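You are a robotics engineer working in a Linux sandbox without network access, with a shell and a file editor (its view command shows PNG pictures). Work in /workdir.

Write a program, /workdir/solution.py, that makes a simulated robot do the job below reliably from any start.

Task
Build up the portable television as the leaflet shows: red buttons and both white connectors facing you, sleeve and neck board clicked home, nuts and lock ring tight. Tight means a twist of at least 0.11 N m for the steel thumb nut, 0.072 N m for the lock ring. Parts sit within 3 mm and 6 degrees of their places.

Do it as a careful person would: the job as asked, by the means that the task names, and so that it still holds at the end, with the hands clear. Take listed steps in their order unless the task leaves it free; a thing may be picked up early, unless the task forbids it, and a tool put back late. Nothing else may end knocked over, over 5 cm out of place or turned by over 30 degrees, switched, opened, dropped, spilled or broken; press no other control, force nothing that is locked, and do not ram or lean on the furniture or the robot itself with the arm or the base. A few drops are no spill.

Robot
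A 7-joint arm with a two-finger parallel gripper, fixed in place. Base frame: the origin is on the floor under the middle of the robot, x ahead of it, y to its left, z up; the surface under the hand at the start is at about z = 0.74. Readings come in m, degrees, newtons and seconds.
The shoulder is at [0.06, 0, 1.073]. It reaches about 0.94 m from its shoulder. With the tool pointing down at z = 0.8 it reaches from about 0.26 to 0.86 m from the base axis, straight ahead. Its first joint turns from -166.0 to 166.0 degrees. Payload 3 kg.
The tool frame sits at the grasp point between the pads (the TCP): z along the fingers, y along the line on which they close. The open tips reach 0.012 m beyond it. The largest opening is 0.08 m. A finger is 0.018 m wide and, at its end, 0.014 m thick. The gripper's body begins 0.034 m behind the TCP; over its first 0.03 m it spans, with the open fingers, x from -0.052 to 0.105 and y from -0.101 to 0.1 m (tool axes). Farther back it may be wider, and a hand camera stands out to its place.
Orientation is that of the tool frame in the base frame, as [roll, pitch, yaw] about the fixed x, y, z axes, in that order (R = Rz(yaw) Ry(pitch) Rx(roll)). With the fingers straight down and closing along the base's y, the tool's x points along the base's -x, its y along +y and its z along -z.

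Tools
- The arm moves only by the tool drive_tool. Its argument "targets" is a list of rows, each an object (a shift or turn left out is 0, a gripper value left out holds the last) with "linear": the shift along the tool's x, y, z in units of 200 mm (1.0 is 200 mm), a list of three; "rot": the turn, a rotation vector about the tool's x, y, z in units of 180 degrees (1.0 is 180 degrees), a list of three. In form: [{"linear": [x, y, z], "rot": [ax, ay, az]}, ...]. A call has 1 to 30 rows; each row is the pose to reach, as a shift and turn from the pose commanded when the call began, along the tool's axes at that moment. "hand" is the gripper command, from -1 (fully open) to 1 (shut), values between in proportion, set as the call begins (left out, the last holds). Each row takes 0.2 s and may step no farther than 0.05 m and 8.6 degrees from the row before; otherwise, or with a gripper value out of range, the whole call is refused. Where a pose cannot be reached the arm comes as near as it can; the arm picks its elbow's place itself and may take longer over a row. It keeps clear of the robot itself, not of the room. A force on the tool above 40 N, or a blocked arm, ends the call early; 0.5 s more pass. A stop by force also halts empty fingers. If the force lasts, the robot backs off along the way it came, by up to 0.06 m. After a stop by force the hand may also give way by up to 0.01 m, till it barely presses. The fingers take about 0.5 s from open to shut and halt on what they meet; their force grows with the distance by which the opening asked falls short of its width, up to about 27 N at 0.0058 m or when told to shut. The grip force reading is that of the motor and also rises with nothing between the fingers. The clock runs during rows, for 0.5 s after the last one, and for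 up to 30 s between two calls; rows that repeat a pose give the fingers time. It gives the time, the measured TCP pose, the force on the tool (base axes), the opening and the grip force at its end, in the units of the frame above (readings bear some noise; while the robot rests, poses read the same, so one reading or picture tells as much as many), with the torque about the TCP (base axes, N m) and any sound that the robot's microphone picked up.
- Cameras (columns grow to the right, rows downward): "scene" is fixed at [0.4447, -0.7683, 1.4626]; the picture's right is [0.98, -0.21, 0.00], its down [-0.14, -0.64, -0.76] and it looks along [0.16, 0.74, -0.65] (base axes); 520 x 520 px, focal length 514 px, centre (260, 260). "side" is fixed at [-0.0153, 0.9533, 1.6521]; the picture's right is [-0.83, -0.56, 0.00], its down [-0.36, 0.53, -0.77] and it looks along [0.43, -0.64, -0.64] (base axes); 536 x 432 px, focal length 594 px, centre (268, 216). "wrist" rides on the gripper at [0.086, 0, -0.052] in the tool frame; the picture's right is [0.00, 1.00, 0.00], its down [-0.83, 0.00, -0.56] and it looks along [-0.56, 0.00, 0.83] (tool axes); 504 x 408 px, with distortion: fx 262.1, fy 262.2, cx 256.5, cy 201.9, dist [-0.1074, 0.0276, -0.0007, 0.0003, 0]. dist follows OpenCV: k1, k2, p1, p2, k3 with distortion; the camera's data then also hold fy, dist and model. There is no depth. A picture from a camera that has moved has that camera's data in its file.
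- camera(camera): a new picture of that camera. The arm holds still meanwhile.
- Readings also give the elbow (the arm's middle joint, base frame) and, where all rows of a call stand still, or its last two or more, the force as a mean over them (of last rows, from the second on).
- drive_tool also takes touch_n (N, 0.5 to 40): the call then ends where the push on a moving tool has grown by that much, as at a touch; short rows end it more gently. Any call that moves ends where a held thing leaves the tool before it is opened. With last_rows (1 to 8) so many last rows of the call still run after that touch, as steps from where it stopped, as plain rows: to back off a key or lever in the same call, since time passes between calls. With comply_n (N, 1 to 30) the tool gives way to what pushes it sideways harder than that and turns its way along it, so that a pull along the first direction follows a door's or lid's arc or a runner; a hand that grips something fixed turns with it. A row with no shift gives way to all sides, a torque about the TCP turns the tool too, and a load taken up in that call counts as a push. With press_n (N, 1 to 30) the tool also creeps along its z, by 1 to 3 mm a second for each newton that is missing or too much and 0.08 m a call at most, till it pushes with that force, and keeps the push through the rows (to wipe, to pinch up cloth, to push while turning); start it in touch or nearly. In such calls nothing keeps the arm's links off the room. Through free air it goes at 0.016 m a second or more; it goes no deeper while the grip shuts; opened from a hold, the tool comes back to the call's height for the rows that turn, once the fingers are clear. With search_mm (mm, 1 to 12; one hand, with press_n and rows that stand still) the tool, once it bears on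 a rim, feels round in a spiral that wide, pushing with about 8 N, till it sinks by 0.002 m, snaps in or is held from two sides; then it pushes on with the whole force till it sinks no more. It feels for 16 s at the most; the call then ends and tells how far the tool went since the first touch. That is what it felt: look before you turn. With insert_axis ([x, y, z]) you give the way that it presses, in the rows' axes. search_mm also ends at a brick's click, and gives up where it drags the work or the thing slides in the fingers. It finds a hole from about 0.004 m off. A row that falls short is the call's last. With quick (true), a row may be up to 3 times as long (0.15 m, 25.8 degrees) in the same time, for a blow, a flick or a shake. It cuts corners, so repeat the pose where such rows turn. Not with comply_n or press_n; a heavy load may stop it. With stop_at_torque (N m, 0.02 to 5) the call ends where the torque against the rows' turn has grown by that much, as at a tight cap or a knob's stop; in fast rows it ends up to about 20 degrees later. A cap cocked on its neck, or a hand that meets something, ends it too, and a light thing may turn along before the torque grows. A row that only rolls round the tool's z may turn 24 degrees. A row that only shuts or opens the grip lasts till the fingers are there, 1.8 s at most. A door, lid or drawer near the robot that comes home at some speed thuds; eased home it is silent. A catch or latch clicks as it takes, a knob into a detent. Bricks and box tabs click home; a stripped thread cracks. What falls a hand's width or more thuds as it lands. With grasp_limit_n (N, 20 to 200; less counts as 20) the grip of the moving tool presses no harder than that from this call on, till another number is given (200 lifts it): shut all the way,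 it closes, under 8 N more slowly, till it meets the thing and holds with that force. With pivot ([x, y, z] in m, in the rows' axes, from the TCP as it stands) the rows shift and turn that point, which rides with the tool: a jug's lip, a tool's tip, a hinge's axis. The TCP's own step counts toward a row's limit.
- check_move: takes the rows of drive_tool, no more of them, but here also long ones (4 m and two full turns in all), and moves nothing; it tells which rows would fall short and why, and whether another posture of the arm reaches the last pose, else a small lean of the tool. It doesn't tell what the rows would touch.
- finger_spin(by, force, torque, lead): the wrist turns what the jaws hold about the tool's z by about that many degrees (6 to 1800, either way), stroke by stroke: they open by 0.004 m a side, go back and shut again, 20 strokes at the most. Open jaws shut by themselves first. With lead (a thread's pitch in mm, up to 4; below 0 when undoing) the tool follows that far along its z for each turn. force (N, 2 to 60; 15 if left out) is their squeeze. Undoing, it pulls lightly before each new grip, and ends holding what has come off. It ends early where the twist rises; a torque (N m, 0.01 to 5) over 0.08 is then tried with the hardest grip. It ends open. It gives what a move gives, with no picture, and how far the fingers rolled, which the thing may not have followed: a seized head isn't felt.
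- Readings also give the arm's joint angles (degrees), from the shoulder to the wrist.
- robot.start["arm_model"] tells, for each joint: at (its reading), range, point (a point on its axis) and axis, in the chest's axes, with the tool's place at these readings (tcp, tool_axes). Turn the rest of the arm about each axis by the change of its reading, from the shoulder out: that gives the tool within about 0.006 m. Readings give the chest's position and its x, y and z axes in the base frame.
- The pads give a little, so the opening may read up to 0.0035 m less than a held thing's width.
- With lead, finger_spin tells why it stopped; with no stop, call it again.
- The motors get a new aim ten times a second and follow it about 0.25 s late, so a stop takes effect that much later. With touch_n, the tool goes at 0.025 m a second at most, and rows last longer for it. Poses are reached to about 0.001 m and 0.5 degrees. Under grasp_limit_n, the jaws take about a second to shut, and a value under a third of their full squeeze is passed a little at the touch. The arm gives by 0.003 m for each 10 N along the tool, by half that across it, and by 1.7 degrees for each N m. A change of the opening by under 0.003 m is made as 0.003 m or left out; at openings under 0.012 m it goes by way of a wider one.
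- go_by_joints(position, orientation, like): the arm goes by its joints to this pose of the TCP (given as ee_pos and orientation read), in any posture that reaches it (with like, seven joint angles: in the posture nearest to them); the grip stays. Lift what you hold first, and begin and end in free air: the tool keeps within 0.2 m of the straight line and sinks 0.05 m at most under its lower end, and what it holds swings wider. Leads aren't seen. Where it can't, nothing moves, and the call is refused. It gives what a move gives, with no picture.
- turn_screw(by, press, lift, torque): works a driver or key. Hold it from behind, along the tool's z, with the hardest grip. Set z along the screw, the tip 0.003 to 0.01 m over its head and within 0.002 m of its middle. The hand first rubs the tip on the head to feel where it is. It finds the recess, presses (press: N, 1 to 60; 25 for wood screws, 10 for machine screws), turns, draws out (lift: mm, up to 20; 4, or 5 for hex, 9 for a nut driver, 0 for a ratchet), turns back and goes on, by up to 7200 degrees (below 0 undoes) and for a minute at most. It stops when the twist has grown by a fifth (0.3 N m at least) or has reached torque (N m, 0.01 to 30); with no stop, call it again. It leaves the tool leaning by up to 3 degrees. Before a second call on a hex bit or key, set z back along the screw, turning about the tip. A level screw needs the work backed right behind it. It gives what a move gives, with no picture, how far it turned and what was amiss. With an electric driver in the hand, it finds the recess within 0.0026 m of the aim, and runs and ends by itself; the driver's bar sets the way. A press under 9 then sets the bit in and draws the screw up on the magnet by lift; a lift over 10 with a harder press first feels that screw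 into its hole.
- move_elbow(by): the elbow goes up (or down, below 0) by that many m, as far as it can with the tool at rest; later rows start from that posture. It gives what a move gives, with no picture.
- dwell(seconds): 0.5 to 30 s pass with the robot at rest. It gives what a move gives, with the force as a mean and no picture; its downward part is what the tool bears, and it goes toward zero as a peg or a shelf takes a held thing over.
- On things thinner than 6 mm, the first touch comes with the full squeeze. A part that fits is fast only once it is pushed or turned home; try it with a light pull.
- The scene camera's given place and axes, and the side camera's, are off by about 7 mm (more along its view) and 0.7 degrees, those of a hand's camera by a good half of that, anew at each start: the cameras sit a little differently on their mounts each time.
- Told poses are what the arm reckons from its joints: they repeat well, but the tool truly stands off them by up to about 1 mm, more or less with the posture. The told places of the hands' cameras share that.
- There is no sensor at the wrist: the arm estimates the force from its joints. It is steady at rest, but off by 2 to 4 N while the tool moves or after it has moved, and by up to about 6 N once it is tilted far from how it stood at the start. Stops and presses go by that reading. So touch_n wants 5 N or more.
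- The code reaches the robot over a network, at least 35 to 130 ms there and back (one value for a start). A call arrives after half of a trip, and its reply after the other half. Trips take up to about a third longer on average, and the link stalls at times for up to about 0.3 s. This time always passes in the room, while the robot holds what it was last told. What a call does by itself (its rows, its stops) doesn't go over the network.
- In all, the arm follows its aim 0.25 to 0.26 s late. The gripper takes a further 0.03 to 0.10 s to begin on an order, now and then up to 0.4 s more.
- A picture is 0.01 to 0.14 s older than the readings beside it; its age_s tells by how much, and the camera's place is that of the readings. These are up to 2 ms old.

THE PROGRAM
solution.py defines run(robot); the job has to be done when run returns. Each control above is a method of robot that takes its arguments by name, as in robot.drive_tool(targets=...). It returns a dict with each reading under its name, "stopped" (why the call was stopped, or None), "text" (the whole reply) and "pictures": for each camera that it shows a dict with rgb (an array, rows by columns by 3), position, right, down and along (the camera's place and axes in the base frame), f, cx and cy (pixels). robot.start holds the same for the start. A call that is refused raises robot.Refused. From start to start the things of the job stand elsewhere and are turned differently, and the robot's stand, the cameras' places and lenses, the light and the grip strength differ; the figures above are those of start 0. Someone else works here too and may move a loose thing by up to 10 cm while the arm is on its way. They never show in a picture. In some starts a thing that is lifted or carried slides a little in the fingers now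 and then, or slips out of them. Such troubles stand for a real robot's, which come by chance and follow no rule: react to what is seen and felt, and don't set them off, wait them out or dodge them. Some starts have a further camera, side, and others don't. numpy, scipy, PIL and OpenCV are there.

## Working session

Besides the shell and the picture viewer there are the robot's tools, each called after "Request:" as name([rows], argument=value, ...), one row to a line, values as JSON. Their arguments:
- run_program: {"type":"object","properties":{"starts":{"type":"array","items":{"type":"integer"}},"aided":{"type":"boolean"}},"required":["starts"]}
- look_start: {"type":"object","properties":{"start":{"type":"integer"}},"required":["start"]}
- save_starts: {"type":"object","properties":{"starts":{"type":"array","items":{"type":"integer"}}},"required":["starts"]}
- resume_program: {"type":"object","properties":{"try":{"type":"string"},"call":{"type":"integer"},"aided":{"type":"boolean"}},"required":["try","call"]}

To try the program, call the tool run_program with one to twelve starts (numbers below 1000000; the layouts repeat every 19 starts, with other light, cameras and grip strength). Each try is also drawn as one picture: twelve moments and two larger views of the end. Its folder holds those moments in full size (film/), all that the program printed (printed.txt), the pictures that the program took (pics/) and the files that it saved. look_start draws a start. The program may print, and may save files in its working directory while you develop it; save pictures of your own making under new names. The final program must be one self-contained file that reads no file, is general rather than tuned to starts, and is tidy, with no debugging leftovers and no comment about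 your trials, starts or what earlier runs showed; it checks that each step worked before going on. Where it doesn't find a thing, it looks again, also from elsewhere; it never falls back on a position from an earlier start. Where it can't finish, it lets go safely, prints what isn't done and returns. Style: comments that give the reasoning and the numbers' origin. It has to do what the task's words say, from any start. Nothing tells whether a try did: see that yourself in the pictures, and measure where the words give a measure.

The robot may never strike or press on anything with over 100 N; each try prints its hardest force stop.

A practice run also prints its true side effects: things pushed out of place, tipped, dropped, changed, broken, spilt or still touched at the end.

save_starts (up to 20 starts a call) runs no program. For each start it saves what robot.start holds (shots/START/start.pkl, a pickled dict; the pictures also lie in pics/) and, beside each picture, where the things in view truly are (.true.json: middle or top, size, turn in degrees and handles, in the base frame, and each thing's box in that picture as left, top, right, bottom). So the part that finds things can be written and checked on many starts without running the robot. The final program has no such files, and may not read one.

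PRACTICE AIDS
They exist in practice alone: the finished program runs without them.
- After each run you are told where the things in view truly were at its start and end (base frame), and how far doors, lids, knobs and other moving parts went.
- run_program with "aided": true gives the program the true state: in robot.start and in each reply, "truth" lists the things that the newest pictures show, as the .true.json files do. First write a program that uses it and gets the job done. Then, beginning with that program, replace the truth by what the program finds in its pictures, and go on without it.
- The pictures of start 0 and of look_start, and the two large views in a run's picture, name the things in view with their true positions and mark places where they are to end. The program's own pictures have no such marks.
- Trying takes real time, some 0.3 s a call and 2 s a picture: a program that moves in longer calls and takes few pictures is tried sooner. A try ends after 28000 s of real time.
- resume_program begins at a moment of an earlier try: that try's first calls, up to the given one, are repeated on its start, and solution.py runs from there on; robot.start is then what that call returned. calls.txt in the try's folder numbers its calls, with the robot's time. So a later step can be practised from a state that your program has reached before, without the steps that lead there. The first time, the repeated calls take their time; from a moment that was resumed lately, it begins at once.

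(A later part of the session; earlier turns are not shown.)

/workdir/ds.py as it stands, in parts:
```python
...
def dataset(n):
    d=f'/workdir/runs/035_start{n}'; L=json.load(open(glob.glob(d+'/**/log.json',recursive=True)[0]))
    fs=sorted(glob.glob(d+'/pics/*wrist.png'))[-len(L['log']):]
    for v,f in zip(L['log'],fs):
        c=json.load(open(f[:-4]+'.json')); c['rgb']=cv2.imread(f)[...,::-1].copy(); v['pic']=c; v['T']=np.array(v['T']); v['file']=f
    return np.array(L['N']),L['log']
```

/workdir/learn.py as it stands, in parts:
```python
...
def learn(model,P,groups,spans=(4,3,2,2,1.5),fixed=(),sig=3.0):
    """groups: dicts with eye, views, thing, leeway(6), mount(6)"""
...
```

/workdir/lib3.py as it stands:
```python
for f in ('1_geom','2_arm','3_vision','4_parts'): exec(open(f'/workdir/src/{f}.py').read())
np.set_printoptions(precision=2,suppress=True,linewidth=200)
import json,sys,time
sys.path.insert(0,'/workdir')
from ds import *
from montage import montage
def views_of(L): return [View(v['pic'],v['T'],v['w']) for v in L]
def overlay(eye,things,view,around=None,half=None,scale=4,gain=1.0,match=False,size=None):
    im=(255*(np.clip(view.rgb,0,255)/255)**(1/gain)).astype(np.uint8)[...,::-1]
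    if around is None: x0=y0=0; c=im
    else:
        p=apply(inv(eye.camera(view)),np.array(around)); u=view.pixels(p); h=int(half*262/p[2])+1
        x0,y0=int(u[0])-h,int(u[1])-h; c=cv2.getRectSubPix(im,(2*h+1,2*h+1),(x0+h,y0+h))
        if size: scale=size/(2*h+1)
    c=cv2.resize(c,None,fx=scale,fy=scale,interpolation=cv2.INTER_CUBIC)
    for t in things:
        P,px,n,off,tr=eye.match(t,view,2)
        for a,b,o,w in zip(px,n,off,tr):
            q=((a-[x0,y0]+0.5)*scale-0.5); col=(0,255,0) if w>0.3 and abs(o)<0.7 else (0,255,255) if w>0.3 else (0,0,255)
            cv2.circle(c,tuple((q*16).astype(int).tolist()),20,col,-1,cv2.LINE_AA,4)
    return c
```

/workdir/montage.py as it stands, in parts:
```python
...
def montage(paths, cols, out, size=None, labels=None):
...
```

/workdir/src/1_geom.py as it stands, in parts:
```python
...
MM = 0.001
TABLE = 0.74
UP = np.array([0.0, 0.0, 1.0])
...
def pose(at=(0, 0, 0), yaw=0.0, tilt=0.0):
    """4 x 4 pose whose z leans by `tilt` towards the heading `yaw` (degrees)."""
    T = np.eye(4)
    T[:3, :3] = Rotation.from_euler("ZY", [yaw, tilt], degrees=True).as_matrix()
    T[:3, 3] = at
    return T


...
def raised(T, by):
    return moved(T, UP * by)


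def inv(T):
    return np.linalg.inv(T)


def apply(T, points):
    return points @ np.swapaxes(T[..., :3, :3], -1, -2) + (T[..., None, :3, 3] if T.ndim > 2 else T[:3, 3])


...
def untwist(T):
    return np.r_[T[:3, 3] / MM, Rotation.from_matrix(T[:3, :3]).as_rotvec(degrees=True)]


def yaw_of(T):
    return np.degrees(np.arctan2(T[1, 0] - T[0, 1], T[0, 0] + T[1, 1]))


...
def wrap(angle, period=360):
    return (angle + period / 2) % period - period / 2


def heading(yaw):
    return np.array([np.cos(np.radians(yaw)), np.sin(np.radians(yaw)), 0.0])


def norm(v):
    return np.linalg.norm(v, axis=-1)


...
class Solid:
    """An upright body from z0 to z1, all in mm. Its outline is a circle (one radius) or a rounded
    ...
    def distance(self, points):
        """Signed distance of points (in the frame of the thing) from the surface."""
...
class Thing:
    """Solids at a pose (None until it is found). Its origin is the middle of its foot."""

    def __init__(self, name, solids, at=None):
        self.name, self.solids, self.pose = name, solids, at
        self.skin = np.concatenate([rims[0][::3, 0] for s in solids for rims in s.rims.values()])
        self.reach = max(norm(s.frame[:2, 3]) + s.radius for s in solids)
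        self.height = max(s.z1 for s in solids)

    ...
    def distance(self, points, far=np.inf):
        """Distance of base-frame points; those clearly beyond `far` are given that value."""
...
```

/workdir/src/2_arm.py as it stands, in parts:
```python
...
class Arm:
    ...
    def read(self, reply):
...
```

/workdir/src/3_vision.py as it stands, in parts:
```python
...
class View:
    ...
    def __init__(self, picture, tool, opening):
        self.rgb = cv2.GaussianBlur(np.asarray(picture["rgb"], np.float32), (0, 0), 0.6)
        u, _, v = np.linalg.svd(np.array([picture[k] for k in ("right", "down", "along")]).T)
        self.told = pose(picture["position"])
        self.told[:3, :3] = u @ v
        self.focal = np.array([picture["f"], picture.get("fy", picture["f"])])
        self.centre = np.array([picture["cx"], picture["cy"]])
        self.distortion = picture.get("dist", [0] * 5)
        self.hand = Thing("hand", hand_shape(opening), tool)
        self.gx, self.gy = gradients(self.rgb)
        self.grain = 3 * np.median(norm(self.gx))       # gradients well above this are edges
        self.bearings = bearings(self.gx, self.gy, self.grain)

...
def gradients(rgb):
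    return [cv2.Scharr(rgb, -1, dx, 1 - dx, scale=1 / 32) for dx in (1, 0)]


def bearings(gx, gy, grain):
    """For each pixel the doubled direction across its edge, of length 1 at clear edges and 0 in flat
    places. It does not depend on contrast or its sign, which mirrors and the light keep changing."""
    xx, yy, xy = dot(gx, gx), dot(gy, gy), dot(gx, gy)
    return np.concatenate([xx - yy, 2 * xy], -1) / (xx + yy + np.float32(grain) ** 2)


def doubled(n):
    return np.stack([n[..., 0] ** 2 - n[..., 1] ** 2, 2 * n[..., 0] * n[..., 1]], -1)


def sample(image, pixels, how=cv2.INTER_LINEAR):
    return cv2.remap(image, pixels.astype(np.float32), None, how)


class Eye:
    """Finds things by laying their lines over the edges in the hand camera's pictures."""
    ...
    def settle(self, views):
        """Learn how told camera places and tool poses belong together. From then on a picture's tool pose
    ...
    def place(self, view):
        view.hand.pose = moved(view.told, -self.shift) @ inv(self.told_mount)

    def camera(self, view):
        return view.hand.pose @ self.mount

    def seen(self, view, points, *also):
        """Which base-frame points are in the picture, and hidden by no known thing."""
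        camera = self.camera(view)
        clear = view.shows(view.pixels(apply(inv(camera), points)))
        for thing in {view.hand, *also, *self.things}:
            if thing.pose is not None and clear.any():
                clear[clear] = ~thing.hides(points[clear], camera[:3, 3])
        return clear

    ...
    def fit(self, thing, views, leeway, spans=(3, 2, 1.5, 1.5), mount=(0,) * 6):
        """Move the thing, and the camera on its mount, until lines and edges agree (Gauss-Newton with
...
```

```bash
cd /workdir; cat > src/4_parts.py <<'E'
S=Solid
def tv():
    s=[S(0,5,(100,147.3,10.5),at=(-7.4,-37.5),lines=''),S(4,21.5,(100,147.3,10.5),hole=(97,144.3,7.5),at=(-7.4,-37.5),lines='f'),S(5,54,(66,84,21),lines=''),S(54,110,(65,82,21),top=29,lines=''),S(110,150,26,top=11,lines=''),S(150.7,223,11,lines='bs'),S(223,232.5,8)]
    s+=[S(39,40.5,(15.6,8.2,0),at=(i*68,k*85.1),yaw=i*k*45,lines='t') for i in(-1,1) for k in (-1,1)]
    s+=[S(5,39,5.8,at=(i*76,k*93),lines='s') for i in(-1,1) for k in (-1,1)]
    s+=[S(105,122,(6.9,4.9,0),at=32*heading(y)[:2],yaw=y,lines='f') for y in (0,120,240)]
    s+=[q for x in (-50,50) for q in (S(5,12.3,7.9,at=(x,-145.2)),S(12.3,20.8,2.1,at=(x,-145.2),lines='fs'))]
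    s+=[S(5,25,(4.6,3.9,0),at=(-92.1,y),lines='ts') for y in (-30.2,30.2)]
    return s
E
cat > tmp/parts.py <<'E'
exec(open('/workdir/learn.py').read())
import pickle
M=pickle.load(open('/workdir/mounts.pkl','rb'))
MOD={
'button board':(lambda a,h,t,sx,sw,sd,z0,z1:[S(0,h,(a,t,0),lines='tbs')]+[S(z0,z1,(sw,sd,0),at=(x,-0.8-sd),lines='ts') for x in(-sx,0,sx)]+[S(z0+1.5,z1-1.5,(1.7,2,0),at=(x,-6.2),lines='') for x in(-sx,0,sx)],dict(a=30,h=40,t=0.8,sx=17,sw=3.3,sd=1.8,z0=20,z1=26.5)),
'oval speaker':(lambda a,b,t,hy,hr,mr,m0,m1,ca,cb:[S(0,t,(a,b,0),lines='t'),S(t,m0,(ca,cb,ca),top=13,lines=''),S(m0,m1,mr)]+[S(t,t+0.01,hr,at=(0,y),lines='t') for y in(-hy,hy)],dict(a=25,b=59,t=1.5,hy=50,hr=3,mr=16,m0=17,m1=28,ca=22,cb=32)),
'steel thumb nut':(lambda r,hr,h:[S(0,h,r,hole=hr,lines='t')],dict(r=8.7,hr=2.5,h=16)),
'deflection yoke':(lambda br,bz,cr,c0,c1,tr,hr,h,ka,kb,ky,k0,k1:[S(0,bz,br,lines='f'),S(bz,c0,br-2,top=cr-3,lines=''),S(c0,c1,cr),S(c1,h,tr,hole=hr,lines='ts'),S(k0,k1,(ka,kb,0),at=(0,ky),lines='ts')],dict(br=36,bz=3,cr=23,c0=31,c1=40,tr=15.2,hr=11.75,h=52,ka=12,kb=5,ky=-29,k0=26,k1=38)),
'yoke clamp':(lambda r,hr,h,lx,la,lb,lz:[S(0,h,r,hole=hr,lines='t'),S(1,lz,(la,lb,0),at=(lx,0),lines='t')],dict(r=18,hr=15.75,h=10,lx=22,la=4,lb=3.5,lz=9.5)),
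'magnet sleeve':(lambda fr,fz,r,hr,h:[S(0,fz,fr,lines='bs'),S(fz,h,r,hole=hr,lines='ts')],dict(fr=19,fz=3.5,r=13.8,hr=11.75,h=29.5)),
'four-pole ring':(lambda r,hr,h,ta,ty,tb:[S(0,h,r,hole=hr,lines='t')]+[S(0,h,(ta,tb,0),at=(0,y),lines='t') for y in(-ty,ty)],dict(r=21,hr=14.75,h=3,ta=4,ty=25.3,tb=4.7)),
'lock ring':(lambda r,hr,h:[S(0,h,r,hole=hr)],dict(r=19.8,hr=14.7,h=11)),
'neck board':(lambda a,z,ka,kb,ky,h:[S(0,z-1.6,12,lines=''),S(z-1.6,z,(a,a,0),lines='t'),S(z,h,(ka,kb,0),at=(0,ky))],dict(a=26,z=13.6,ka=11,kb=3.5,ky=-21,h=23)),
'degaussing loop':(lambda a,b,r,w:[S(2,6,(a+w,b+w,r+w),hole=(a-w,b-w,r-w),lines='t')],dict(a=90,b=73,r=28,w=4)),
}
PEGS=(lambda cx,cy,a,b,h,pr,pz,ry,rx,ra,rb,rz:[S(0,h,(a,b,0),at=(cx,cy),lines='t')]+[q for x in(-70,10) for y in(-260,-330,-400) for q in(S(h,20,18,at=(x,y),lines=''),S(20,pz,pr,at=(x,y),lines='t'))]+[S(h,rz,(ra,rb,0),at=(rx,-290+y),lines='ts') for y in(-ry,ry)],dict(cx=-5,cy=-330,a=102,b=100,h=8,pr=13.5,pz=25,ry=30,rx=90,ra=4.5,rb=4.5,rz=28))
def load(n):
    N,L=dataset(n); V=views_of(L); T=Thing('set',tv(),M[n][1]); e=Eye([T]); e.settle(V[:14]); [e.place(v) for v in V]; e.mount=M[n][0]
    return N,L,V,e
def true_pose(t):
    P=pose((*t['centre'][:2],0.74 if t['foot_top_z'][0]<0.742 else t['foot_top_z'][0]),t['yaw'])
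    return P@pose((-0.004*('clamp' in t['name']),0.0037*('button' in t['name']),0))
if __name__=='__main__':
  D={n:load(n) for n in (201,191,193,203,208,205,197,198)}; ims=[]
  G=[dict(eye=e,thing=Thing('pegs',PEGS[0](**PEGS[1]),M[n][1]),views=[V[k] for k in (2,3,4,5,6,11,18)],leeway=(.3,.3,0,0,0,0.1),mount=(0,)*6) for n,(N,L,V,e) in D.items()]
  learn(*PEGS,G,spans=(6,4,3,2,2,1.5)); g=G[0]; ims+=[overlay(g['eye'],[g['thing']],g['views'][k],(0.62,-0.41,0.75),0.13,size=400) for k in (2,3)]
  for name,(f,P) in MOD.items():
    G=[]
    for n,(N,L,V,e) in D.items():
        for k,l in enumerate(L):
            if l['tag']==name or 'loop' in name and k==0:
                t=min((t for ll in L[:10] for t in ll['truth'] if t['name']==name),key=lambda t:norm(np.array(t['centre'])-l['T'][:3,3]))
                G.append(dict(eye=e,thing=Thing(name,f(**P),true_pose(t)),views=[V[k]]*2+[v for v in V[:14] if norm(v.told[:3,3]-t['centre'])<0.47],leeway=(1,1,0.2,0,0,2),mount=(0,)*6))
    print(name,end=' '); learn(f,P,G,spans=(4,3,2,2,1.5,1.5)); print('    off',np.array([g['x'] for g in G]).mean(0)[[0,1,2,5]],np.array([g['x'] for g in G]).std(0)[[0,1,2,5]])
    g=G[0]; t=g['thing']; ims.append(overlay(g['eye'],[t],g['views'][0 if 'loop' not in name else 3],t.pose[:3,3]+UP*t.height/2,t.reach*1.3+0.005,size=400,gain=1.3))
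  montage(ims,4,'/workdir/tmp/a.png')
E
time python3 tmp/parts.py
```

```text
score 0.55 cx=-6.77, cy=-329.86, a=102.50, b=99.78, h=8.77, pr=13.03, pz=25.79, ry=28.50, rx=90.14, ra=4.24, rb=5.60, rz=28.00
button board score 0.39 a=30.29, h=40.86, t=0.00, sx=17.14, sw=4.00, sd=1.61, z0=20.00, z1=26.67
    off [-0.2  -0.04  0.13 -0.39] [0.42 0.32 0.35 0.56]
oval speaker score 0.59 a=24.97, b=59.04, t=2.93, hy=50.15, hr=3.11, mr=16.09, m0=13.09, m1=28.45, ca=22.00, cb=32.00
    off [-0.2   0.16 -0.   -0.17] [0.61 0.46 0.25 0.21]
steel thumb nut score 0.71 r=9.07, hr=2.51, h=17.36
    off [0.16 0.08 0.   0.  ] [0.37 0.62 0.22 0.  ]
deflection yoke score 0.63 br=35.97, bz=6.82, cr=24.07, c0=33.43, c1=41.42, tr=15.42, hr=11.58, h=53.26, ka=12.93, kb=5.37, ky=-29.77, k0=26.00, k1=35.13
    off [-0.18  0.02  0.   -0.16] [0.34 0.49 0.16 0.5 ]
yoke clamp score 0.64 r=18.12, hr=15.77, h=11.10, lx=22.14, la=3.92, lb=4.11, lz=9.83
    off [-0.03 -0.09  0.    0.1 ] [0.35 0.45 0.15 0.6 ]
magnet sleeve score 0.55 fr=18.70, fz=3.50, r=13.26, hr=11.54, h=30.36
    off [ 0.22  0.01  0.11 -0.08] [0.72 0.41 0.23 0.04]
four-pole ring score 0.59 r=21.17, hr=14.82, h=3.74, ta=3.98, ty=22.25, tb=7.63
    off [-0.1   0.54  0.    0.3 ] [0.65 0.26 0.27 0.13]
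lock ring score 0.67 r=20.22, hr=15.00, h=11.12
    off [ 0.19  0.15  0.31 -0.09] [0.76 0.84 0.16 0.08]
neck board score 0.59 a=25.91, z=14.82, ka=11.02, kb=3.51, ky=-20.61, h=23.60
    off [ 0.56  0.33  0.   -0.02] [0.58 0.41 0.14 0.34]
degaussing loop score 0.78 a=89.74, b=72.61, r=31.27, w=4.42
    off [ 0.09  0.01 -0.3  -0.16] [0.62 0.61 0.27 0.27]
real	0m42.368s
user	0m39.866s
sys	0m1.864s
```

View /workdir/tmp/a.png

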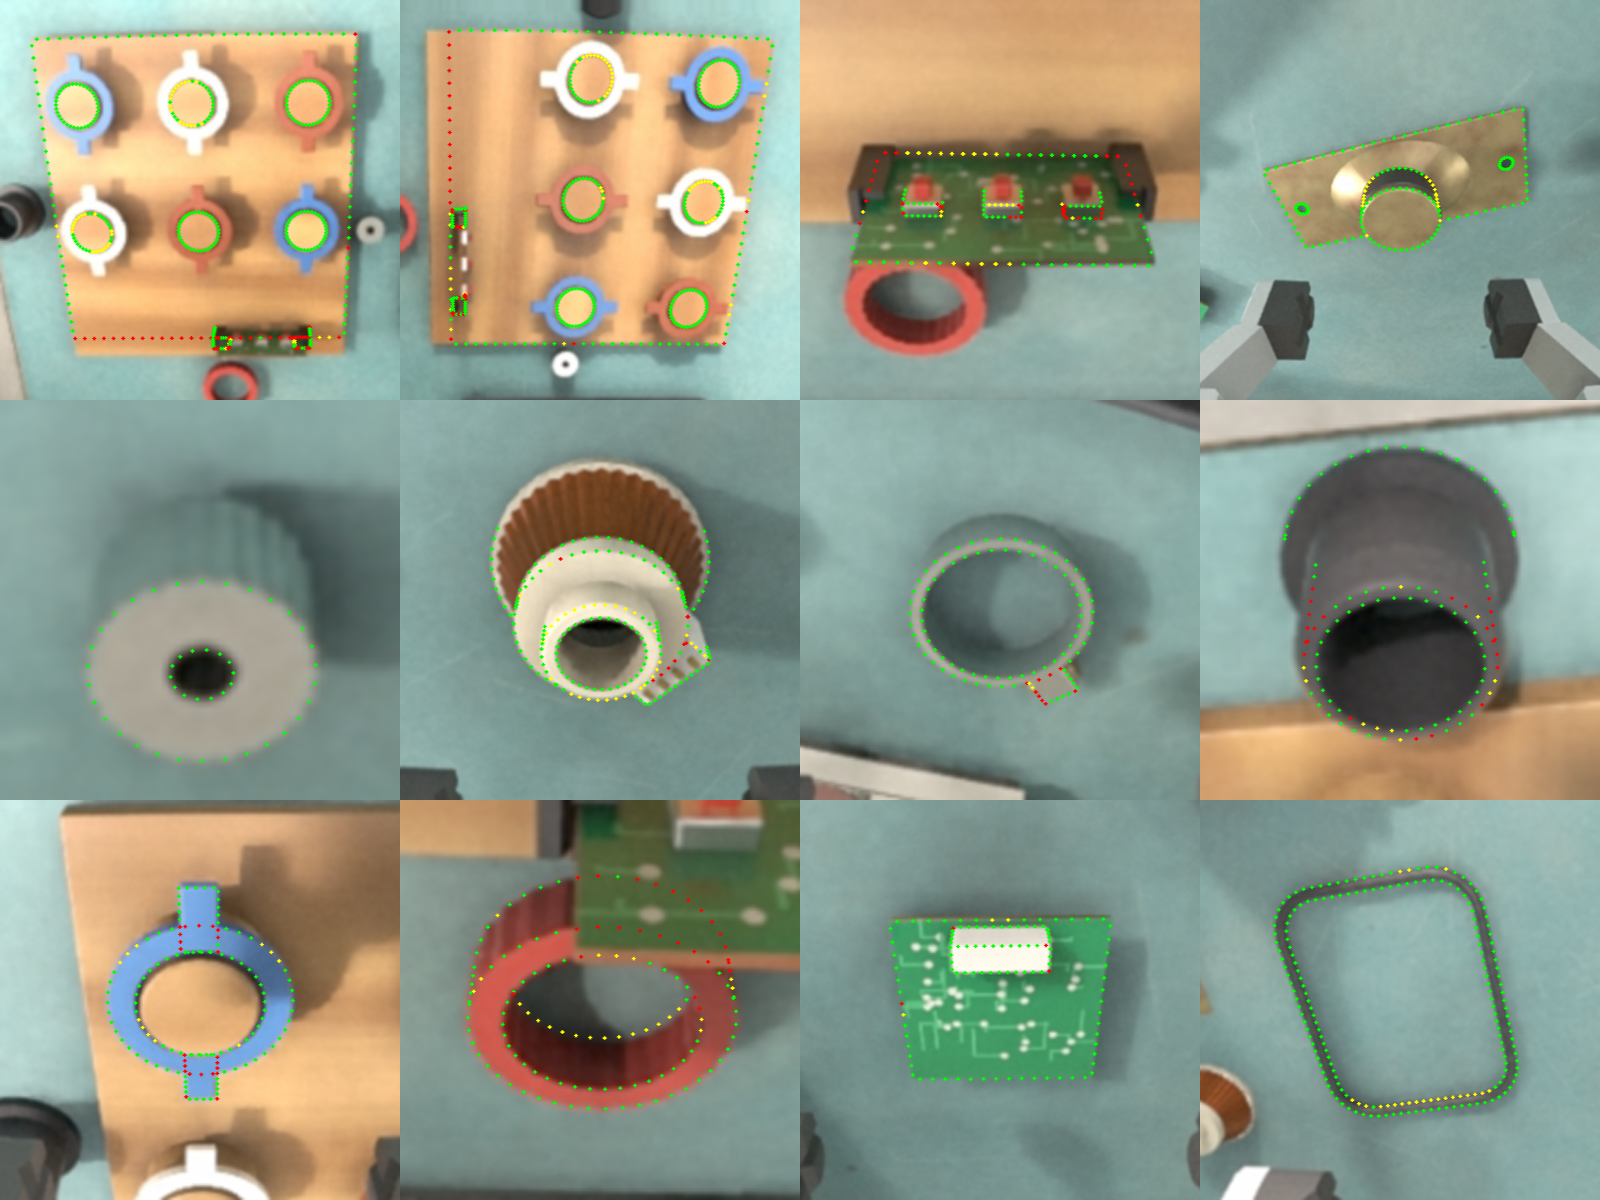

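```bash
cd /workdir; cat > src/4_parts.py <<'E'
# ---------------------------------------------------------------- the things of the job
# Sizes are in mm, as measured in close pictures. The set's frame has its origin under the neck, x away
# from the side with the buttons and y away from the speaker. Each part is given as it sits in the set.

PAIR = (-1, 1)
STUDS = [(-50, -145.2), (50, -145.2)]
PEGS = [(x, y) for x in (-63, 17) for y in (70, 0, -70)]


def television():
    bezel = dict(size=(100, 147.3, 10.5), at=(-7.4, -37.5))
    solids = [Solid(0, 5, lines="", **bezel), Solid(4, 21, hole=(97, 144.3, 7.5), lines="f", **bezel),
              Solid(5, 54, (66, 84, 21), lines=""), Solid(54, 110, (65, 82, 21), top=29, lines=""),
              Solid(110, 150, 26, top=11, lines=""), Solid(150.3, 222.6, 11, lines="bs"), Solid(222.6, 232.1, 8)]
    for i, k in itertools.product(PAIR, PAIR):      # the tube's brass lugs on their pillars
        solids += [Solid(38.6, 40.1, (15.6, 8.2, 0), at=(68 * i, 85.1 * k), yaw=45 * i * k, lines="t"),
                   Solid(5, 38.6, 5.8, at=(76 * i, 93 * k), lines="s")]
    solids += [Solid(105, 121.5, (6.9, 4.9, 0), at=32 * heading(a), yaw=a, lines="f") for a in (0, 120, 240)]
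    for at in STUDS:
        solids += [Solid(5, 11.9, 7.9, at=at), Solid(11.9, 20.4, 2.1, at=at, lines="fs")]
    solids += [Solid(5, 24.7, (4.6, 3.9, 0), at=(-92.1, 30.2 * k), lines="ts") for k in PAIR]
    return Thing("television", solids)


def peg_board():
    solids = [Solid(0, 8, (110, 100, 0), lines="t")]
    for x, y in PEGS:
        solids += [Solid(8, 20, 18, at=(x - 7, y), lines=""), Solid(20, 25, 13, at=(x - 7, y), lines="t")]
    return Thing("peg board", solids + [Solid(8, 28, (4.3, 4.5, 0), at=(90, 40 + 30 * k), lines="") for k in PAIR])


def leaflet():
    """The leaning card, from the middle of its foot: only ever kept clear of."""
    return Thing("leaflet", [Solid(0, 290, (150, 215, 0), top=(4, 215, 0), at=(150, 0), lines="")])


class Part(Thing):
    """A loose part. `grip`: the TCP's height over its foot and its width there; `turns`: the hand's headings
    at which it can be gripped; `period`: the turn after which it looks the same; `tint`: a point on its top
    and the shares of red and blue there."""

    def __init__(self, name, solids, grip, turns=range(0, 360, 15), period=360, tint=None):
        super().__init__(name, solids, period=period, tint=tint)
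        self.grip, self.width = np.array(grip) * MM
        self.turns = turns
        self.fitted = False


def loose_parts():
    tabs = [Solid(0, 2.8, (5, 4, 0), at=(25 * k, 0), lines="t") for k in PAIR]
    switches = [s for y in (-17, 0, 17) for s in (Solid(19.5, 26, (1.6, 3.9, 0), at=(-2.4, y), lines="ts"),
                                                  Solid(21, 24.5, (2, 1.7, 0), at=(-6, y), lines=""))]
    holes = [Solid(2, 2.01, 3.1, at=(50 * k, 0), lines="t") for k in PAIR]
    parts = [
        Part("degaussing loop", [Solid(2, 5, (77, 94.2, 35.6), hole=(68.2, 85.3, 26.8), lines="t")], (4, 7), period=180),
        Part("speaker", [Solid(0, 2, (59, 25, 0), lines="t"), Solid(2, 15, (32, 22, 22), top=13, lines=""),
                         Solid(15, 27.7, 16.1, lines="ts")] + holes, (27, 33.3), period=180),
        Part("yoke", [Solid(0, 6, 36, lines="f"), Solid(6, 32.5, 34, top=21, lines=""), Solid(32.5, 40.5, 24.1),
                      Solid(40.5, 52.3, 15.4, hole=11.6, lines="ts"),
                      Solid(25, 34.3, (5.4, 12.9, 0), at=(-29.8, 0), lines="ts")], (58, 30.4)),
        Part("neck board", [Solid(0, 12.4, 12, lines=""), Solid(12.4, 14, (25.9, 25.9, 0), lines="t"),
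                            Solid(14, 22.8, (3.5, 11, 0), at=(-20.6, 0))], (15, 50.8), (0, 90, 180, 270), tint=((12, 14), (0, 0))),
        Part("button board", [Solid(0, 40, (0.6, 30.1, 0), lines="fs")] + switches, (35, 59.7), (0, 180)),
        Part("sleeve", [Solid(0, 3.5, 18.8, lines="bs"), Solid(3.5, 29.5, 13.5, hole=11.6, lines="ts")], (30, 27.5), period=0, tint=((16, 3.5), (0, 0))),
        Part("lock ring", [Solid(0, 10.7, 20.2, hole=14.9)], (15.5, 39.1), period=0, tint=((17.5, 10.7), (0, 0)))]
    for colour, tint in (("white", (0, 0)), ("blue", (0, 0)), ("brown", (0, 0))):
        parts += [Part(colour + " ring", [Solid(0, 3, 21.1, hole=14.8, lines="t")] + tabs, (9.5, 41),
                       [a + b for a in (0, 180) for b in (0, -15, 15, -30, 30)], 180, ((18, 3), tint)) for _ in PAIR]
    parts.append(Part("clamp", [Solid(0, 10.2, 18.1, hole=15.8, lines="t"), Solid(1, 9, (4.1, 3.9, 0), at=(0, -22.1), lines="t")],
                      (17.5, 34.8), [a + b for a in (90, 270) for b in range(-45, 46, 15)]))
    return parts + [Part("thumb nut", [Solid(0, 16.2, 9, hole=2.5, lines="t")], (17, 17), period=0, tint=((6, 16), (0, 0))) for _ in PAIR]
E
python3 - <<'E'
s=open('src/1_geom.py').read()
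s=s.replace('''    def __init__(self, name, solids, at=None):
        self.name, self.solids, self.pose = name, solids, at
''','''    def __init__(self, name, solids, at=None, period=360, tint=None):
        self.name, self.solids, self.pose, self.period, self.tint = name, solids, at, period, tint
''')
open('src/1_geom.py','w').write(s)
E
cat >> src/3_vision.py <<'E'

    def plan(self, views, frame, half, cell, skip):
        """The pictures' edges as they would lie in the xy plane of `frame`, in a grid of cells. Edges
        that truly lie in that plane add up over the pictures; the others smear out."""
        x, y = np.meshgrid(*(np.arange(-n, n + 1) * cell for n in half))
        grid = apply(frame, np.stack([x, y, 0 * x], -1)).astype(np.float32)
        coarse = cv2.resize(grid, None, fx=0.2, fy=0.2)
        total, weight = np.zeros(x.shape + (2,), np.float32), np.full(x.shape, 0.2, np.float32)
        for view in views:
            back = inv(self.camera(view)).astype(np.float32)
            sharp = np.minimum(view.focal[0] * cell / norm(apply(back, coarse)), 1)
            clear = self.seen(view, coarse.reshape(-1, 3), skip=skip).reshape(sharp.shape)
            if clear.any():
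                share = cv2.resize(np.float32(clear * sharp ** 2), x.shape[::-1])
                flat = sample(view.rgb, view.pixels(apply(back, grid)))
                total += share[..., None] * bearings(*gradients(flat), view.grain)
                weight += share
        return total / weight[..., None]

    def guesses(self, thing, views, frame, half, cell, turns):
        """Poses within `half` (m) of `frame` at which the thing's top rims lie on edges, best first."""
        rims = [(s.z1, rim) for s in thing.solids if {"t", "f"} & set(s.lines) for rim in s.rims["t"]]
        rim = max((rim for _, rim in rims), key=len)
        half, margin = (np.ones(2) * half / cell).astype(int), int(thing.reach / cell) + 1
        scores = np.zeros((len(turns), 2 * half[1] + 1, 2 * half[0] + 1), np.float32)
        for z in {z for z, _ in rims}:
            edges = self.plan(views, frame @ pose(UP * z), half + margin, cell, thing)
            marks = np.concatenate([rim for height, rim in rims if height == z])
            for score, turn in zip(scores, turns):
                points, ways = apply(pose(yaw=turn), marks).swapaxes(0, 1)
                pattern = np.zeros((2 * margin + 1, 2 * margin + 1, 2), np.float32)
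                np.add.at(pattern, tuple(np.rint(points[:, 1::-1] / cell + margin).astype(int).T), -doubled(ways))
                score += cv2.matchTemplate(edges, pattern, cv2.TM_CCORR)
        best = scores.max(0)
        rows, columns = np.nonzero(best == cv2.dilate(best, np.ones((margin, margin))))
        order = np.argsort(-best[rows, columns])
        return [frame @ pose(((c - half[0]) * cell, (r - half[1]) * cell, 0), turns[scores[:, r, c].argmax()])
                for r, c in zip(rows[order], columns[order])]

    def shade(self, thing, views):
        """The shares of red and blue on the thing's top."""
        (radius, z), found = thing.tint[0], [np.zeros((0, 3))]
        points = apply(thing.pose, np.array([radius * heading(a) + UP * (z + 0.3) for a in range(0, 360, 20)]) * MM)
        for view in views:
            pixels = view.pixels(apply(inv(self.camera(view)), points))
            found.append(sample(view.rgb, pixels[None])[0][self.seen(view, points, thing)])
        rgb = np.concatenate(found)
        return np.median(rgb / rgb.sum(1, keepdims=True), 0)[::2] if len(rgb) else None
E
python3 - <<'E'
s=open('src/3_vision.py').read()
s=s.replace('''    def seen(self, view, points, *also):''','''    def seen(self, view, points, *also, skip=None):''').replace("for thing in {view.hand, *also, *self.things}:","for thing in {view.hand, *also, *self.things} - {skip}:")
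open('src/3_vision.py','w').write(s)
E
cat > tmp/t.py <<'E'
exec(open('/workdir/learn.py').read())
import pickle
NAMES={'oval speaker':'speaker','deflection yoke':'yoke','magnet sleeve':'sleeve','yoke clamp':'clamp','steel thumb nut':'thumb nut','purity ring':'brown ring','four-pole ring':'blue ring','six-pole ring':'white ring'}
def truths(L):
    D={(t['name'],tuple(np.round(t['centre'],2))):t for l in L for t in l['truth']}
    return [(NAMES.get(t['name'],t['name']),pose((*t['centre'][:2],0.74 if t['foot_top_z'][0]<0.742 else t['foot_top_z'][0]),t['yaw'])@pose((-0.004*('clamp' in t['name']),0.0037*('button' in t['name']),0),90*('loop' not in t['name'] or 1))) for t in D.values()]
if __name__=='__main__':
  shades={}
  for n in map(int,sys.argv[1:]):
    N,L=dataset(n); V=views_of(L); T=television(); e=Eye([T]); e.settle(V[:10]); [e.place(v) for v in V]; t0=time.time()
    area=pose((0.6,-0.03,TABLE)); half=(0.38,0.58)
    g=e.guesses(T,V[:10],area,half,0.006,range(-30,31,3)); T.pose=g[0]; print(n,'set',untwist(pose(-N-[0,0,TABLE])@g[0])[[0,1,5]],'%.1fs'%(time.time()-t0),end=' ')
    s=e.fit(T,V[:10],(5,5,0,0,0,1),spans=(10,7,5,3,2),mount=(4,4,4,.5,.5,.5));s=e.fit(T,V[:14],(5,5,0,0,0,1),spans=(4,3,2,1.5),mount=(4,4,4,.5,.5,.5))
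    B=peg_board(); B.pose=e.guesses(B,V[:10],area,half,0.004,range(-30,31,3))[0]; s2=e.fit(B,V[:10],(5,5,0,0,0,2),spans=(5,3,2)); print('%.2f pegs %.2f'%(s,s2),untwist(inv(T.pose)@B.pose)[[0,1,5]],'%.1fs'%(time.time()-t0))
    F=leaflet(); F.pose=T.pose@pose((0.195,-0.23,0)); e.things+=[B,F]; TR=truths(L[:10])
    for p in loose_parts():
        t0=time.time(); z=0.02 if 'ring' in p.name and 'lock' not in p.name else 0.008 if 'button' in p.name else 0
        fr,h=(raised(B.pose,z),0.11) if z else (area,half)
        G=e.guesses(p,V[:10],fr,h,max(0.0015,p.reach/30),range(0,p.period or 1,10 if p.reach<0.05 else 5)); t1=time.time()-t0; out=[]
        for g in G[:7 if z==0.02 else 4]:
            p.pose=g; s=e.fit(p,V[:10],(3,3,0,0,0,10*bool(p.period)),spans=(3,2,1.5)); ok=[P for nm,P in TR if nm==p.name and norm((P-p.pose)[:3,3])<0.004 and (not p.period or abs(wrap(yaw_of(P)-yaw_of(p.pose),p.period))<8)]
            out.append((s,bool(ok),p.pose))
            if ok and p.tint: shades.setdefault(p.name,[]).append(e.shade(p,V[:10]))
        print('   %-16s %.1f+%.1fs'%(p.name,t1,time.time()-t0-t1),' '.join('%.2f%s'%(s,'*' if ok else ' ') for s,ok,_ in out))
        good=[P for s,ok,P in out if ok]; p.pose=good[0] if good else None; e.things.append(p)
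  for k,v in shades.items(): print(k,np.round(np.array(v).mean(0),3).tolist(),np.round(np.array(v).std(0),3).tolist())
E
cp tmp/t.py tmp/det.py; time python3 tmp/det.py 201 202
```

```text
201 set [-1. -4.  0.] 1.1s 0.51 pegs 0.67 [   0.13 -330.83   -0.02] 3.1s
   degaussing loop  0.6+0.5s 0.73* 0.28  0.23  0.19 
   speaker          4.4+0.5s 0.54* 0.37  0.24  0.25 
   yoke             9.8+0.6s 0.63* 0.16  0.15  0.15 
   neck board       5.9+0.5s 0.53* 0.26  0.17  0.21 
   button board     0.4+0.5s 0.33* 0.27  0.20  0.13 
   sleeve           1.5+0.5s 0.39  0.38  0.52* 0.39 
   lock ring        1.6+0.6s 0.67* 0.45  0.25  0.30 
   white ring       0.4+0.8s 0.62* 0.59* 0.57  0.56  0.44  0.44  0.09 
   white ring       0.4+0.9s 0.62* 0.59* 0.57  0.56  0.44  0.44  0.09 
   blue ring        0.4+0.9s 0.62  0.59  0.57* 0.56* 0.44  0.44  0.09 
   blue ring        0.4+1.0s 0.62  0.59  0.57* 0.56* 0.44  0.44  0.09 
   brown ring       0.5+1.0s 0.62  0.59  0.57  0.56  0.44* 0.44* 0.09 
   brown ring       0.5+1.0s 0.62  0.59  0.57  0.56  0.44* 0.44* 0.09 
   clamp            6.4+0.5s 0.48* 0.45  0.27  0.28 
   thumb nut        2.0+0.5s 0.67* 0.64* 0.25  0.23 
   thumb nut        2.0+0.6s 0.67* 0.64* 0.25  0.23 
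202 set [-1. -2.  0.] 1.1s 0.43 pegs 0.56 [   0.28 -330.06    0.08] 3.2s
   degaussing loop  0.6+0.5s 0.64* 0.15  0.21  0.22 
   speaker          4.5+0.4s 0.33* 0.35  0.10  0.30 
   yoke             9.6+0.5s 0.48* 0.13  0.12  0.10 
   neck board       5.4+0.5s 0.42* 0.30  0.19  0.18 
   button board     0.5+0.5s 0.27* 0.19  0.11  0.09 
   sleeve           1.5+0.4s 0.36  0.37  0.33  0.32 
   lock ring        1.6+0.5s 0.52* 0.24  0.34  0.23 
   white ring       0.4+0.8s 0.70* 0.64* 0.48  0.41  0.22  0.23  0.13 
   white ring       0.4+0.9s 0.70* 0.64* 0.48  0.41  0.22  0.23  0.13 
   blue ring        0.4+0.9s 0.70  0.64  0.48* 0.41* 0.22  0.23  0.13 
   blue ring        0.5+0.9s 0.70  0.64  0.48* 0.41* 0.22  0.23  0.13 
   brown ring       0.5+1.0s 0.70  0.64  0.48  0.41  0.22* 0.23* 0.13 
   brown ring       0.5+1.0s 0.70  0.64  0.48  0.41  0.22* 0.23* 0.13 
   clamp            6.1+0.5s 0.35  0.37  0.18  0.21 
   thumb nut        1.9+0.6s 0.37* 0.28* 0.14  0.15 
   thumb nut        1.9+0.6s 0.37* 0.28* 0.14  0.15 
neck board [0.218, 0.307] [0.003, 0.001]
sleeve [0.338, 0.325] [0.0, 0.0]
lock ring [0.506, 0.237] [0.022, 0.013]
white ring [0.341, 0.324] [0.006, 0.006]
blue ring [0.259, 0.422] [0.005, 0.005]
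brown ring [0.484, 0.226] [0.013, 0.01]
thumb nut [0.336, 0.322] [0.004, 0.003]
real	1m43.509s
user	1m41.474s
sys	0m1.027s
```

```bash
cd /workdir; python3 - <<'E'
s=open('src/4_parts.py').read()
s=s.replace("tint=((12, 14), (0, 0))","tint=((12, 14), (0.22, 0.31))").replace("tint=((16, 3.5), (0, 0))","tint=((16, 3.5), (0.33, 0.33))").replace("tint=((17.5, 10.7), (0, 0))","tint=((17.5, 10.7), (0.5, 0.24))")
s=s.replace('(("white", (0, 0)), ("blue", (0, 0)), ("brown", (0, 0)))','(("white", (0.34, 0.325)), ("blue", (0.26, 0.42)), ("brown", (0.48, 0.23)))').replace("tint=((6, 16), (0, 0))","tint=((6, 16), (0.335, 0.325))")
s=s.replace('''(27, 33.3), period=180)''','''(27, 33.3), period=180, tint=((8, 27.7), (0.39, 0.25)))''')
open('src/4_parts.py','w').write(s)
E
cat > tmp/t2.py <<'E'
__name__='x'; exec(open('/workdir/tmp/det.py').read())
M=pickle.load(open('/workdir/mounts.pkl','rb')); ims=[]
for n,at in ((202,(0.789,-0.168)),(202,(0.764,-0.348))):
    N,L=dataset(n); V=views_of(L); T=television(); T.pose=M[n][1]; e=Eye([T]); e.settle(V[:10]); [e.place(v) for v in V]; e.mount=M[n][0]
    F=leaflet(); F.pose=T.pose@pose((0.195,-0.23,0)); e.things+=[F]
    for v in V[2:8]+V[10:12]:
        c=overlay(e,[],v,(*at,0.75),0.05,size=240); cv2.putText(c,str(e.seen(v,np.array([[*at,0.75]]))[0]),(5,20),0,0.6,(0,255,255),2); ims.append(c)
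montage(ims,8,'/workdir/tmp/a.png')
E
python3 tmp/t2.py
```

```text
(no output)
```

View /workdir/tmp/a.png

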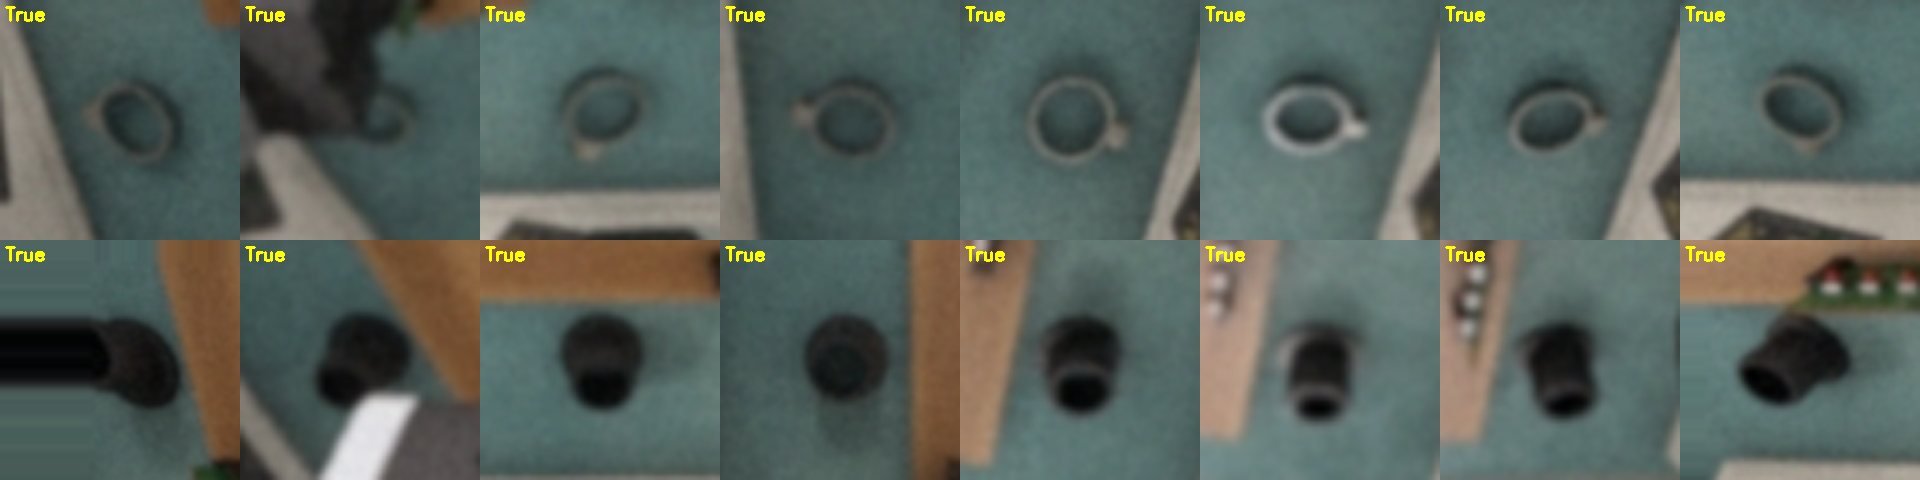

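```bash
cd /workdir; python3 - <<'E'
s=open('src/3_vision.py').read()
s=s.replace('''    xx, yy, xy = dot(gx, gx), dot(gy, gy), dot(gx, gy)
    return np.concatenate([xx - yy, 2 * xy], -1) / (xx + yy + np.float32(grain) ** 2)''','''    xx, yy, xy = (cv2.GaussianBlur(cv2.transform(a * b, np.ones((1, 3))), (0, 0), 1) for a, b in ((gx, gx), (gy, gy), (gx, gy)))
    return np.stack([xx - yy, 2 * xy], -1) / (xx + yy + np.float32(grain) ** 2)[..., None]''')
s=s.replace("self.grain = 3 * np.median","self.grain = 2 * np.median")
s=s.replace('''if {"t", "f"} & set(s.lines) for rim in s.rims["t"]]
        rim = max((rim for _, rim in rims), key=len)
''','''if s.lines for rim in s.rims["t"]]
''')
s=s.replace('''        return [frame @ pose(((c - half[0]) * cell, (r - half[1]) * cell, 0), turns[scores[:, r, c].argmax()])
                for r, c in zip(rows[order], columns[order])]
''','''        for r, c in zip(rows[order], columns[order]):
            yield frame @ pose(((c - half[0]) * cell, (r - half[1]) * cell, 0), turns[scores[:, r, c].argmax()])

    def vacant(self, thing, at):
        """Whether the thing could lie at this pose without running into another."""
        return all(other.distance(apply(at, thing.skin), 0.01).min() > -1.5 * MM
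                   and (thing.reach > 0.05 or other.reach > 0.05 or norm((at - other.pose)[:3, 3]) > 0.02)
                   for other in self.things if other is not thing and other.pose is not None)

    def find(self, thing, views, frame, half, turns=None, tries=5):
        """Put the thing where it is best seen within `half` (m) of `frame`. Gives how sure that is."""
        turns = turns or range(0, thing.period or 1, 10 if thing.reach < 0.05 else 5)
        guesses = self.guesses(thing, views, frame, half, max(1.5 * MM, thing.reach / 25), turns)
        best, thing.pose = (0, None), None
        for guess in itertools.islice((g for g in guesses if self.vacant(thing, g)), tries):
            thing.pose = guess
            sure = self.fit(thing, views, (3, 3, 0, 0, 0, 10 * bool(thing.period)), (4, 3, 2))
            best = max(best, (sure * self.likeness(thing, views), thing.pose), key=lambda b: b[0])
        sure, thing.pose = best
        return sure
''')
s=s.replace('''    def shade(self, thing, views):
        """The shares of red and blue on the thing's top."""
''','''    def likeness(self, thing, views):
        """From 0 to 1, how well the shares of red and blue on the thing's top suit it."""
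        if not thing.tint:
            return 1
''').replace('''        return np.median(rgb / rgb.sum(1, keepdims=True), 0)[::2] if len(rgb) else None''','''        self.shade = np.median(rgb / (rgb.sum(1, keepdims=True) + 1), 0)[::2] if len(rgb) else None
        return 1 / (1 + (norm(self.shade - thing.tint[1]) / 0.07) ** 4) if len(rgb) else 0''')
open('src/3_vision.py','w').write(s)
s=open('tmp/det.py').read()
s=s.replace("g=e.guesses(T,V[:10],area,half,0.006,range(-30,31,3))","g=[next(e.guesses(T,V[:10],area,half,0.006,range(-30,31,3)))]").replace("e.guesses(B,V[:10],area,half,0.004,range(-30,31,3))[0]","next(e.guesses(B,V[:10],area,half,0.004,range(-30,31,3)))")
i=s.index("        G=e.guesses(p"); j=s.index("  for k,v in shades")
s=s[:i]+'''        VV=V[:14]; e.things.append(p); s=e.find(p,VV,fr,h,turns=(-10,0,10,170,180,190) if 'button' in p.name else None,tries=6 if z==0.02 else 4); ok=p.pose is not None and [P for nm,P in TR if nm==p.name and norm((P-p.pose)[:3,3])<0.004 and (not p.period or abs(wrap(yaw_of(P)-yaw_of(p.pose),p.period))<8)]
        if ok and p.tint: e.likeness(p,VV); shades.setdefault(p.name,[]).append(e.shade)
        print('%s %.2f%s'%(p.name[:5],s,'' if ok else ' WRONG %s'%(p.pose is not None and untwist(p.pose)[[0,1,5]])),end=' | ')
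    print()
'''+s[j:]
open('tmp/det.py','w').write(s)
E
export OMP_NUM_THREADS=1; time (python3 tmp/det.py 202 190 191 193 195 197 > tmp/o1 & python3 tmp/det.py 198 201 203 205 206 208 > tmp/o2; wait); cat tmp/o1 tmp/o2
```

```text
202 set [-1. -2.  0.] 1.1s 0.37 pegs 0.55 [   0.26 -330.06    0.08] 3.1s
degau 0.65 | speak 0.31 | yoke 0.44 | neck  0.37 | butto 0.18 WRONG [ 712.73 -269.28  179.56] | sleev 0.39 | lock  0.38 | white 0.59 | white 0.52 | blue  0.40 | blue  0.39 | brown 0.26 | brown 0.22 | clamp 0.34 | thumb 0.26 | thumb 0.22 | 
190 set [-1. -4.  0.] 1.2s 0.41 pegs 0.63 [   0.13 -330.83   -0.01] 3.1s
degau 0.75 | speak 0.48 | yoke 0.42 | neck  0.46 | butto 0.23 WRONG [ 714.16 -220.08  179.91] | sleev 0.45 | lock  0.43 | white 0.58 | white 0.52 | blue  0.48 | blue  0.42 | brown 0.35 | brown 0.31 | clamp 0.39 | thumb 0.39 | thumb 0.33 | 
191 set [-1. -2.  0.] 1.3s 0.44 pegs 0.63 [  -0.   -330.43    0.04] 3.2s
degau 0.76 | speak 0.51 | yoke 0.43 | neck  0.44 | butto 0.17 WRONG [ 719.96 -269.59    0.27] | sleev 0.45 | lock  0.57 | white 0.62 | white 0.59 | blue  0.48 | blue  0.47 | brown 0.38 | brown 0.31 | clamp 0.37 | thumb 0.43 | thumb 0.31 | 
193 set [-1.  0.  0.] 1.2s 0.39 pegs 0.59 [   0.31 -330.29    0.08] 3.1s
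degau 0.70 | speak 0.48 | yoke 0.43 | neck  0.32 | butto 0.21 WRONG [ 721.04 -173.09 -179.78] | sleev 0.35 | lock  0.48 | white 0.58 | white 0.55 | blue  0.43 | blue  0.37 | brown 0.30 | brown 0.28 | clamp 0.37 | thumb 0.33 | thumb 0.28 | 
195 set [-1. -2.  0.] 1.3s 0.41 pegs 0.62 [   0.93 -330.53    0.21] 3.2s
degau 0.66 | speak 0.46 | yoke 0.46 | neck  0.43 | butto 0.19 WRONG [ 721.12 -272.23 -179.36] | sleev 0.41 | lock  0.43 | white 0.61 | white 0.57 | blue  0.47 | blue  0.46 | brown 0.38 | brown 0.34 | clamp 0.40 | thumb 0.30 | thumb 0.25 | 
197 set [ 5. -2.  0.] 1.2s 0.44 pegs 0.62 [   0.05 -330.39    0.01] 3.0s
degau 0.74 | speak 0.44 | yoke 0.49 | neck  0.43 | butto 0.19 WRONG [ 733.13 -327.84    0.96] | sleev 0.47 | lock  0.57 | white 0.64 | white 0.59 | blue  0.45 | blue  0.45 | brown 0.34 | brown 0.33 | clamp 0.34 | thumb 0.43 | thumb 0.42 | 
speaker [0.401, 0.246] [0.011, 0.011]
neck board [0.205, 0.319] [0.013, 0.011]
sleeve [0.311, 0.346] [0.011, 0.011]
lock ring [0.479, 0.256] [0.027, 0.015]
white ring [0.341, 0.325] [0.008, 0.007]
blue ring [0.255, 0.43] [0.012, 0.014]
brown ring [0.462, 0.243] [0.013, 0.01]
thumb nut [0.328, 0.33] [0.009, 0.01]
198 set [-1. -2.  0.] 1.2s 0.43 pegs 0.60 [   0.27 -330.05    0.03] 3.0s
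degau 0.70 | speak 0.38 | yoke 0.53 | neck  0.38 | butto 0.15 WRONG [ 733.22 -335.06    0.35] | sleev 0.49 | lock  0.58 | white 0.63 | white 0.60 | blue  0.47 | blue  0.47 | brown 0.34 | brown 0.33 | clamp 0.41 | thumb 0.38 | thumb 0.32 | 
201 set [-1. -4.  0.] 1.2s 0.43 pegs 0.63 [   0.13 -330.83   -0.02] 3.0s
degau 0.72 | speak 0.44 | yoke 0.53 | neck  0.46 | butto 0.18 WRONG [ 715.27 -370.65 -179.68] | sleev 0.43 | lock  0.58 | white 0.52 | white 0.48 | blue  0.48 | blue  0.43 | brown 0.41 | brown 0.25 | clamp 0.45 | thumb 0.47 | thumb 0.40 | 
203 set [-1. -2.  0.] 1.2s 0.42 pegs 0.62 [  -0.02 -330.25   -0.04] 3.1s
degau 0.71 | speak 0.44 | yoke 0.41 | neck  0.28 | butto 0.18 WRONG [ 718.49 -269.89 -169.42] | sleev 0.44 | lock  0.54 | white 0.58 | white 0.48 | blue  0.43 | blue  0.40 | brown 0.34 | brown 0.28 | clamp 0.39 | thumb 0.35 | thumb 0.32 | 
205 set [-1. -4.  0.] 1.2s 0.41 pegs 0.59 [   0.27 -330.2     0.1 ] 3.0s
degau 0.72 | speak 0.37 | yoke 0.42 | neck  0.43 | butto 0.16 WRONG [ 720.45 -371.34 -179.57] | sleev 0.44 | lock  0.05 | white 0.59 | white 0.55 | blue  0.46 | blue  0.43 | brown 0.38 | brown 0.18 | clamp 0.51 | thumb 0.47 | thumb 0.36 | 
206 set [-1. -2.  0.] 1.3s 0.42 pegs 0.62 [   0.09 -330.74    0.06] 3.2s
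degau 0.74 | speak 0.39 | yoke 0.54 | neck  0.37 | butto 0.15 WRONG [ 719.02 -270.95  179.16] | sleev 0.42 | lock  0.49 | white 0.64 | white 0.59 | blue  0.46 | blue  0.41 | brown 0.35 | brown 0.28 | clamp 0.39 | thumb 0.39 | thumb 0.35 | 
208 set [-1. -2.  0.] 1.2s 0.42 pegs 0.61 [   0.15 -330.03    0.09] 3.1s
degau 0.78 | speak 0.38 | yoke 0.52 | neck  0.43 | butto 0.15 WRONG [ 719.59 -267.67   -0.72] | sleev 0.50 | lock  0.59 | white 0.63 | white 0.58 | blue  0.47 | blue  0.46 | brown 0.35 | brown 0.33 | clamp 0.44 | thumb 0.45 | thumb 0.38 | 
speaker [0.408, 0.238] [0.013, 0.008]
neck board [0.211, 0.311] [0.015, 0.011]
sleeve [0.317, 0.338] [0.019, 0.016]
lock ring [0.474, 0.255] [0.038, 0.023]
white ring [0.342, 0.323] [0.008, 0.007]
blue ring [0.264, 0.416] [0.014, 0.018]
brown ring [0.461, 0.242] [0.021, 0.015]
thumb nut [0.337, 0.324] [0.012, 0.011]
real	6m4.060s
user	11m43.679s
sys	0m1.852s
```

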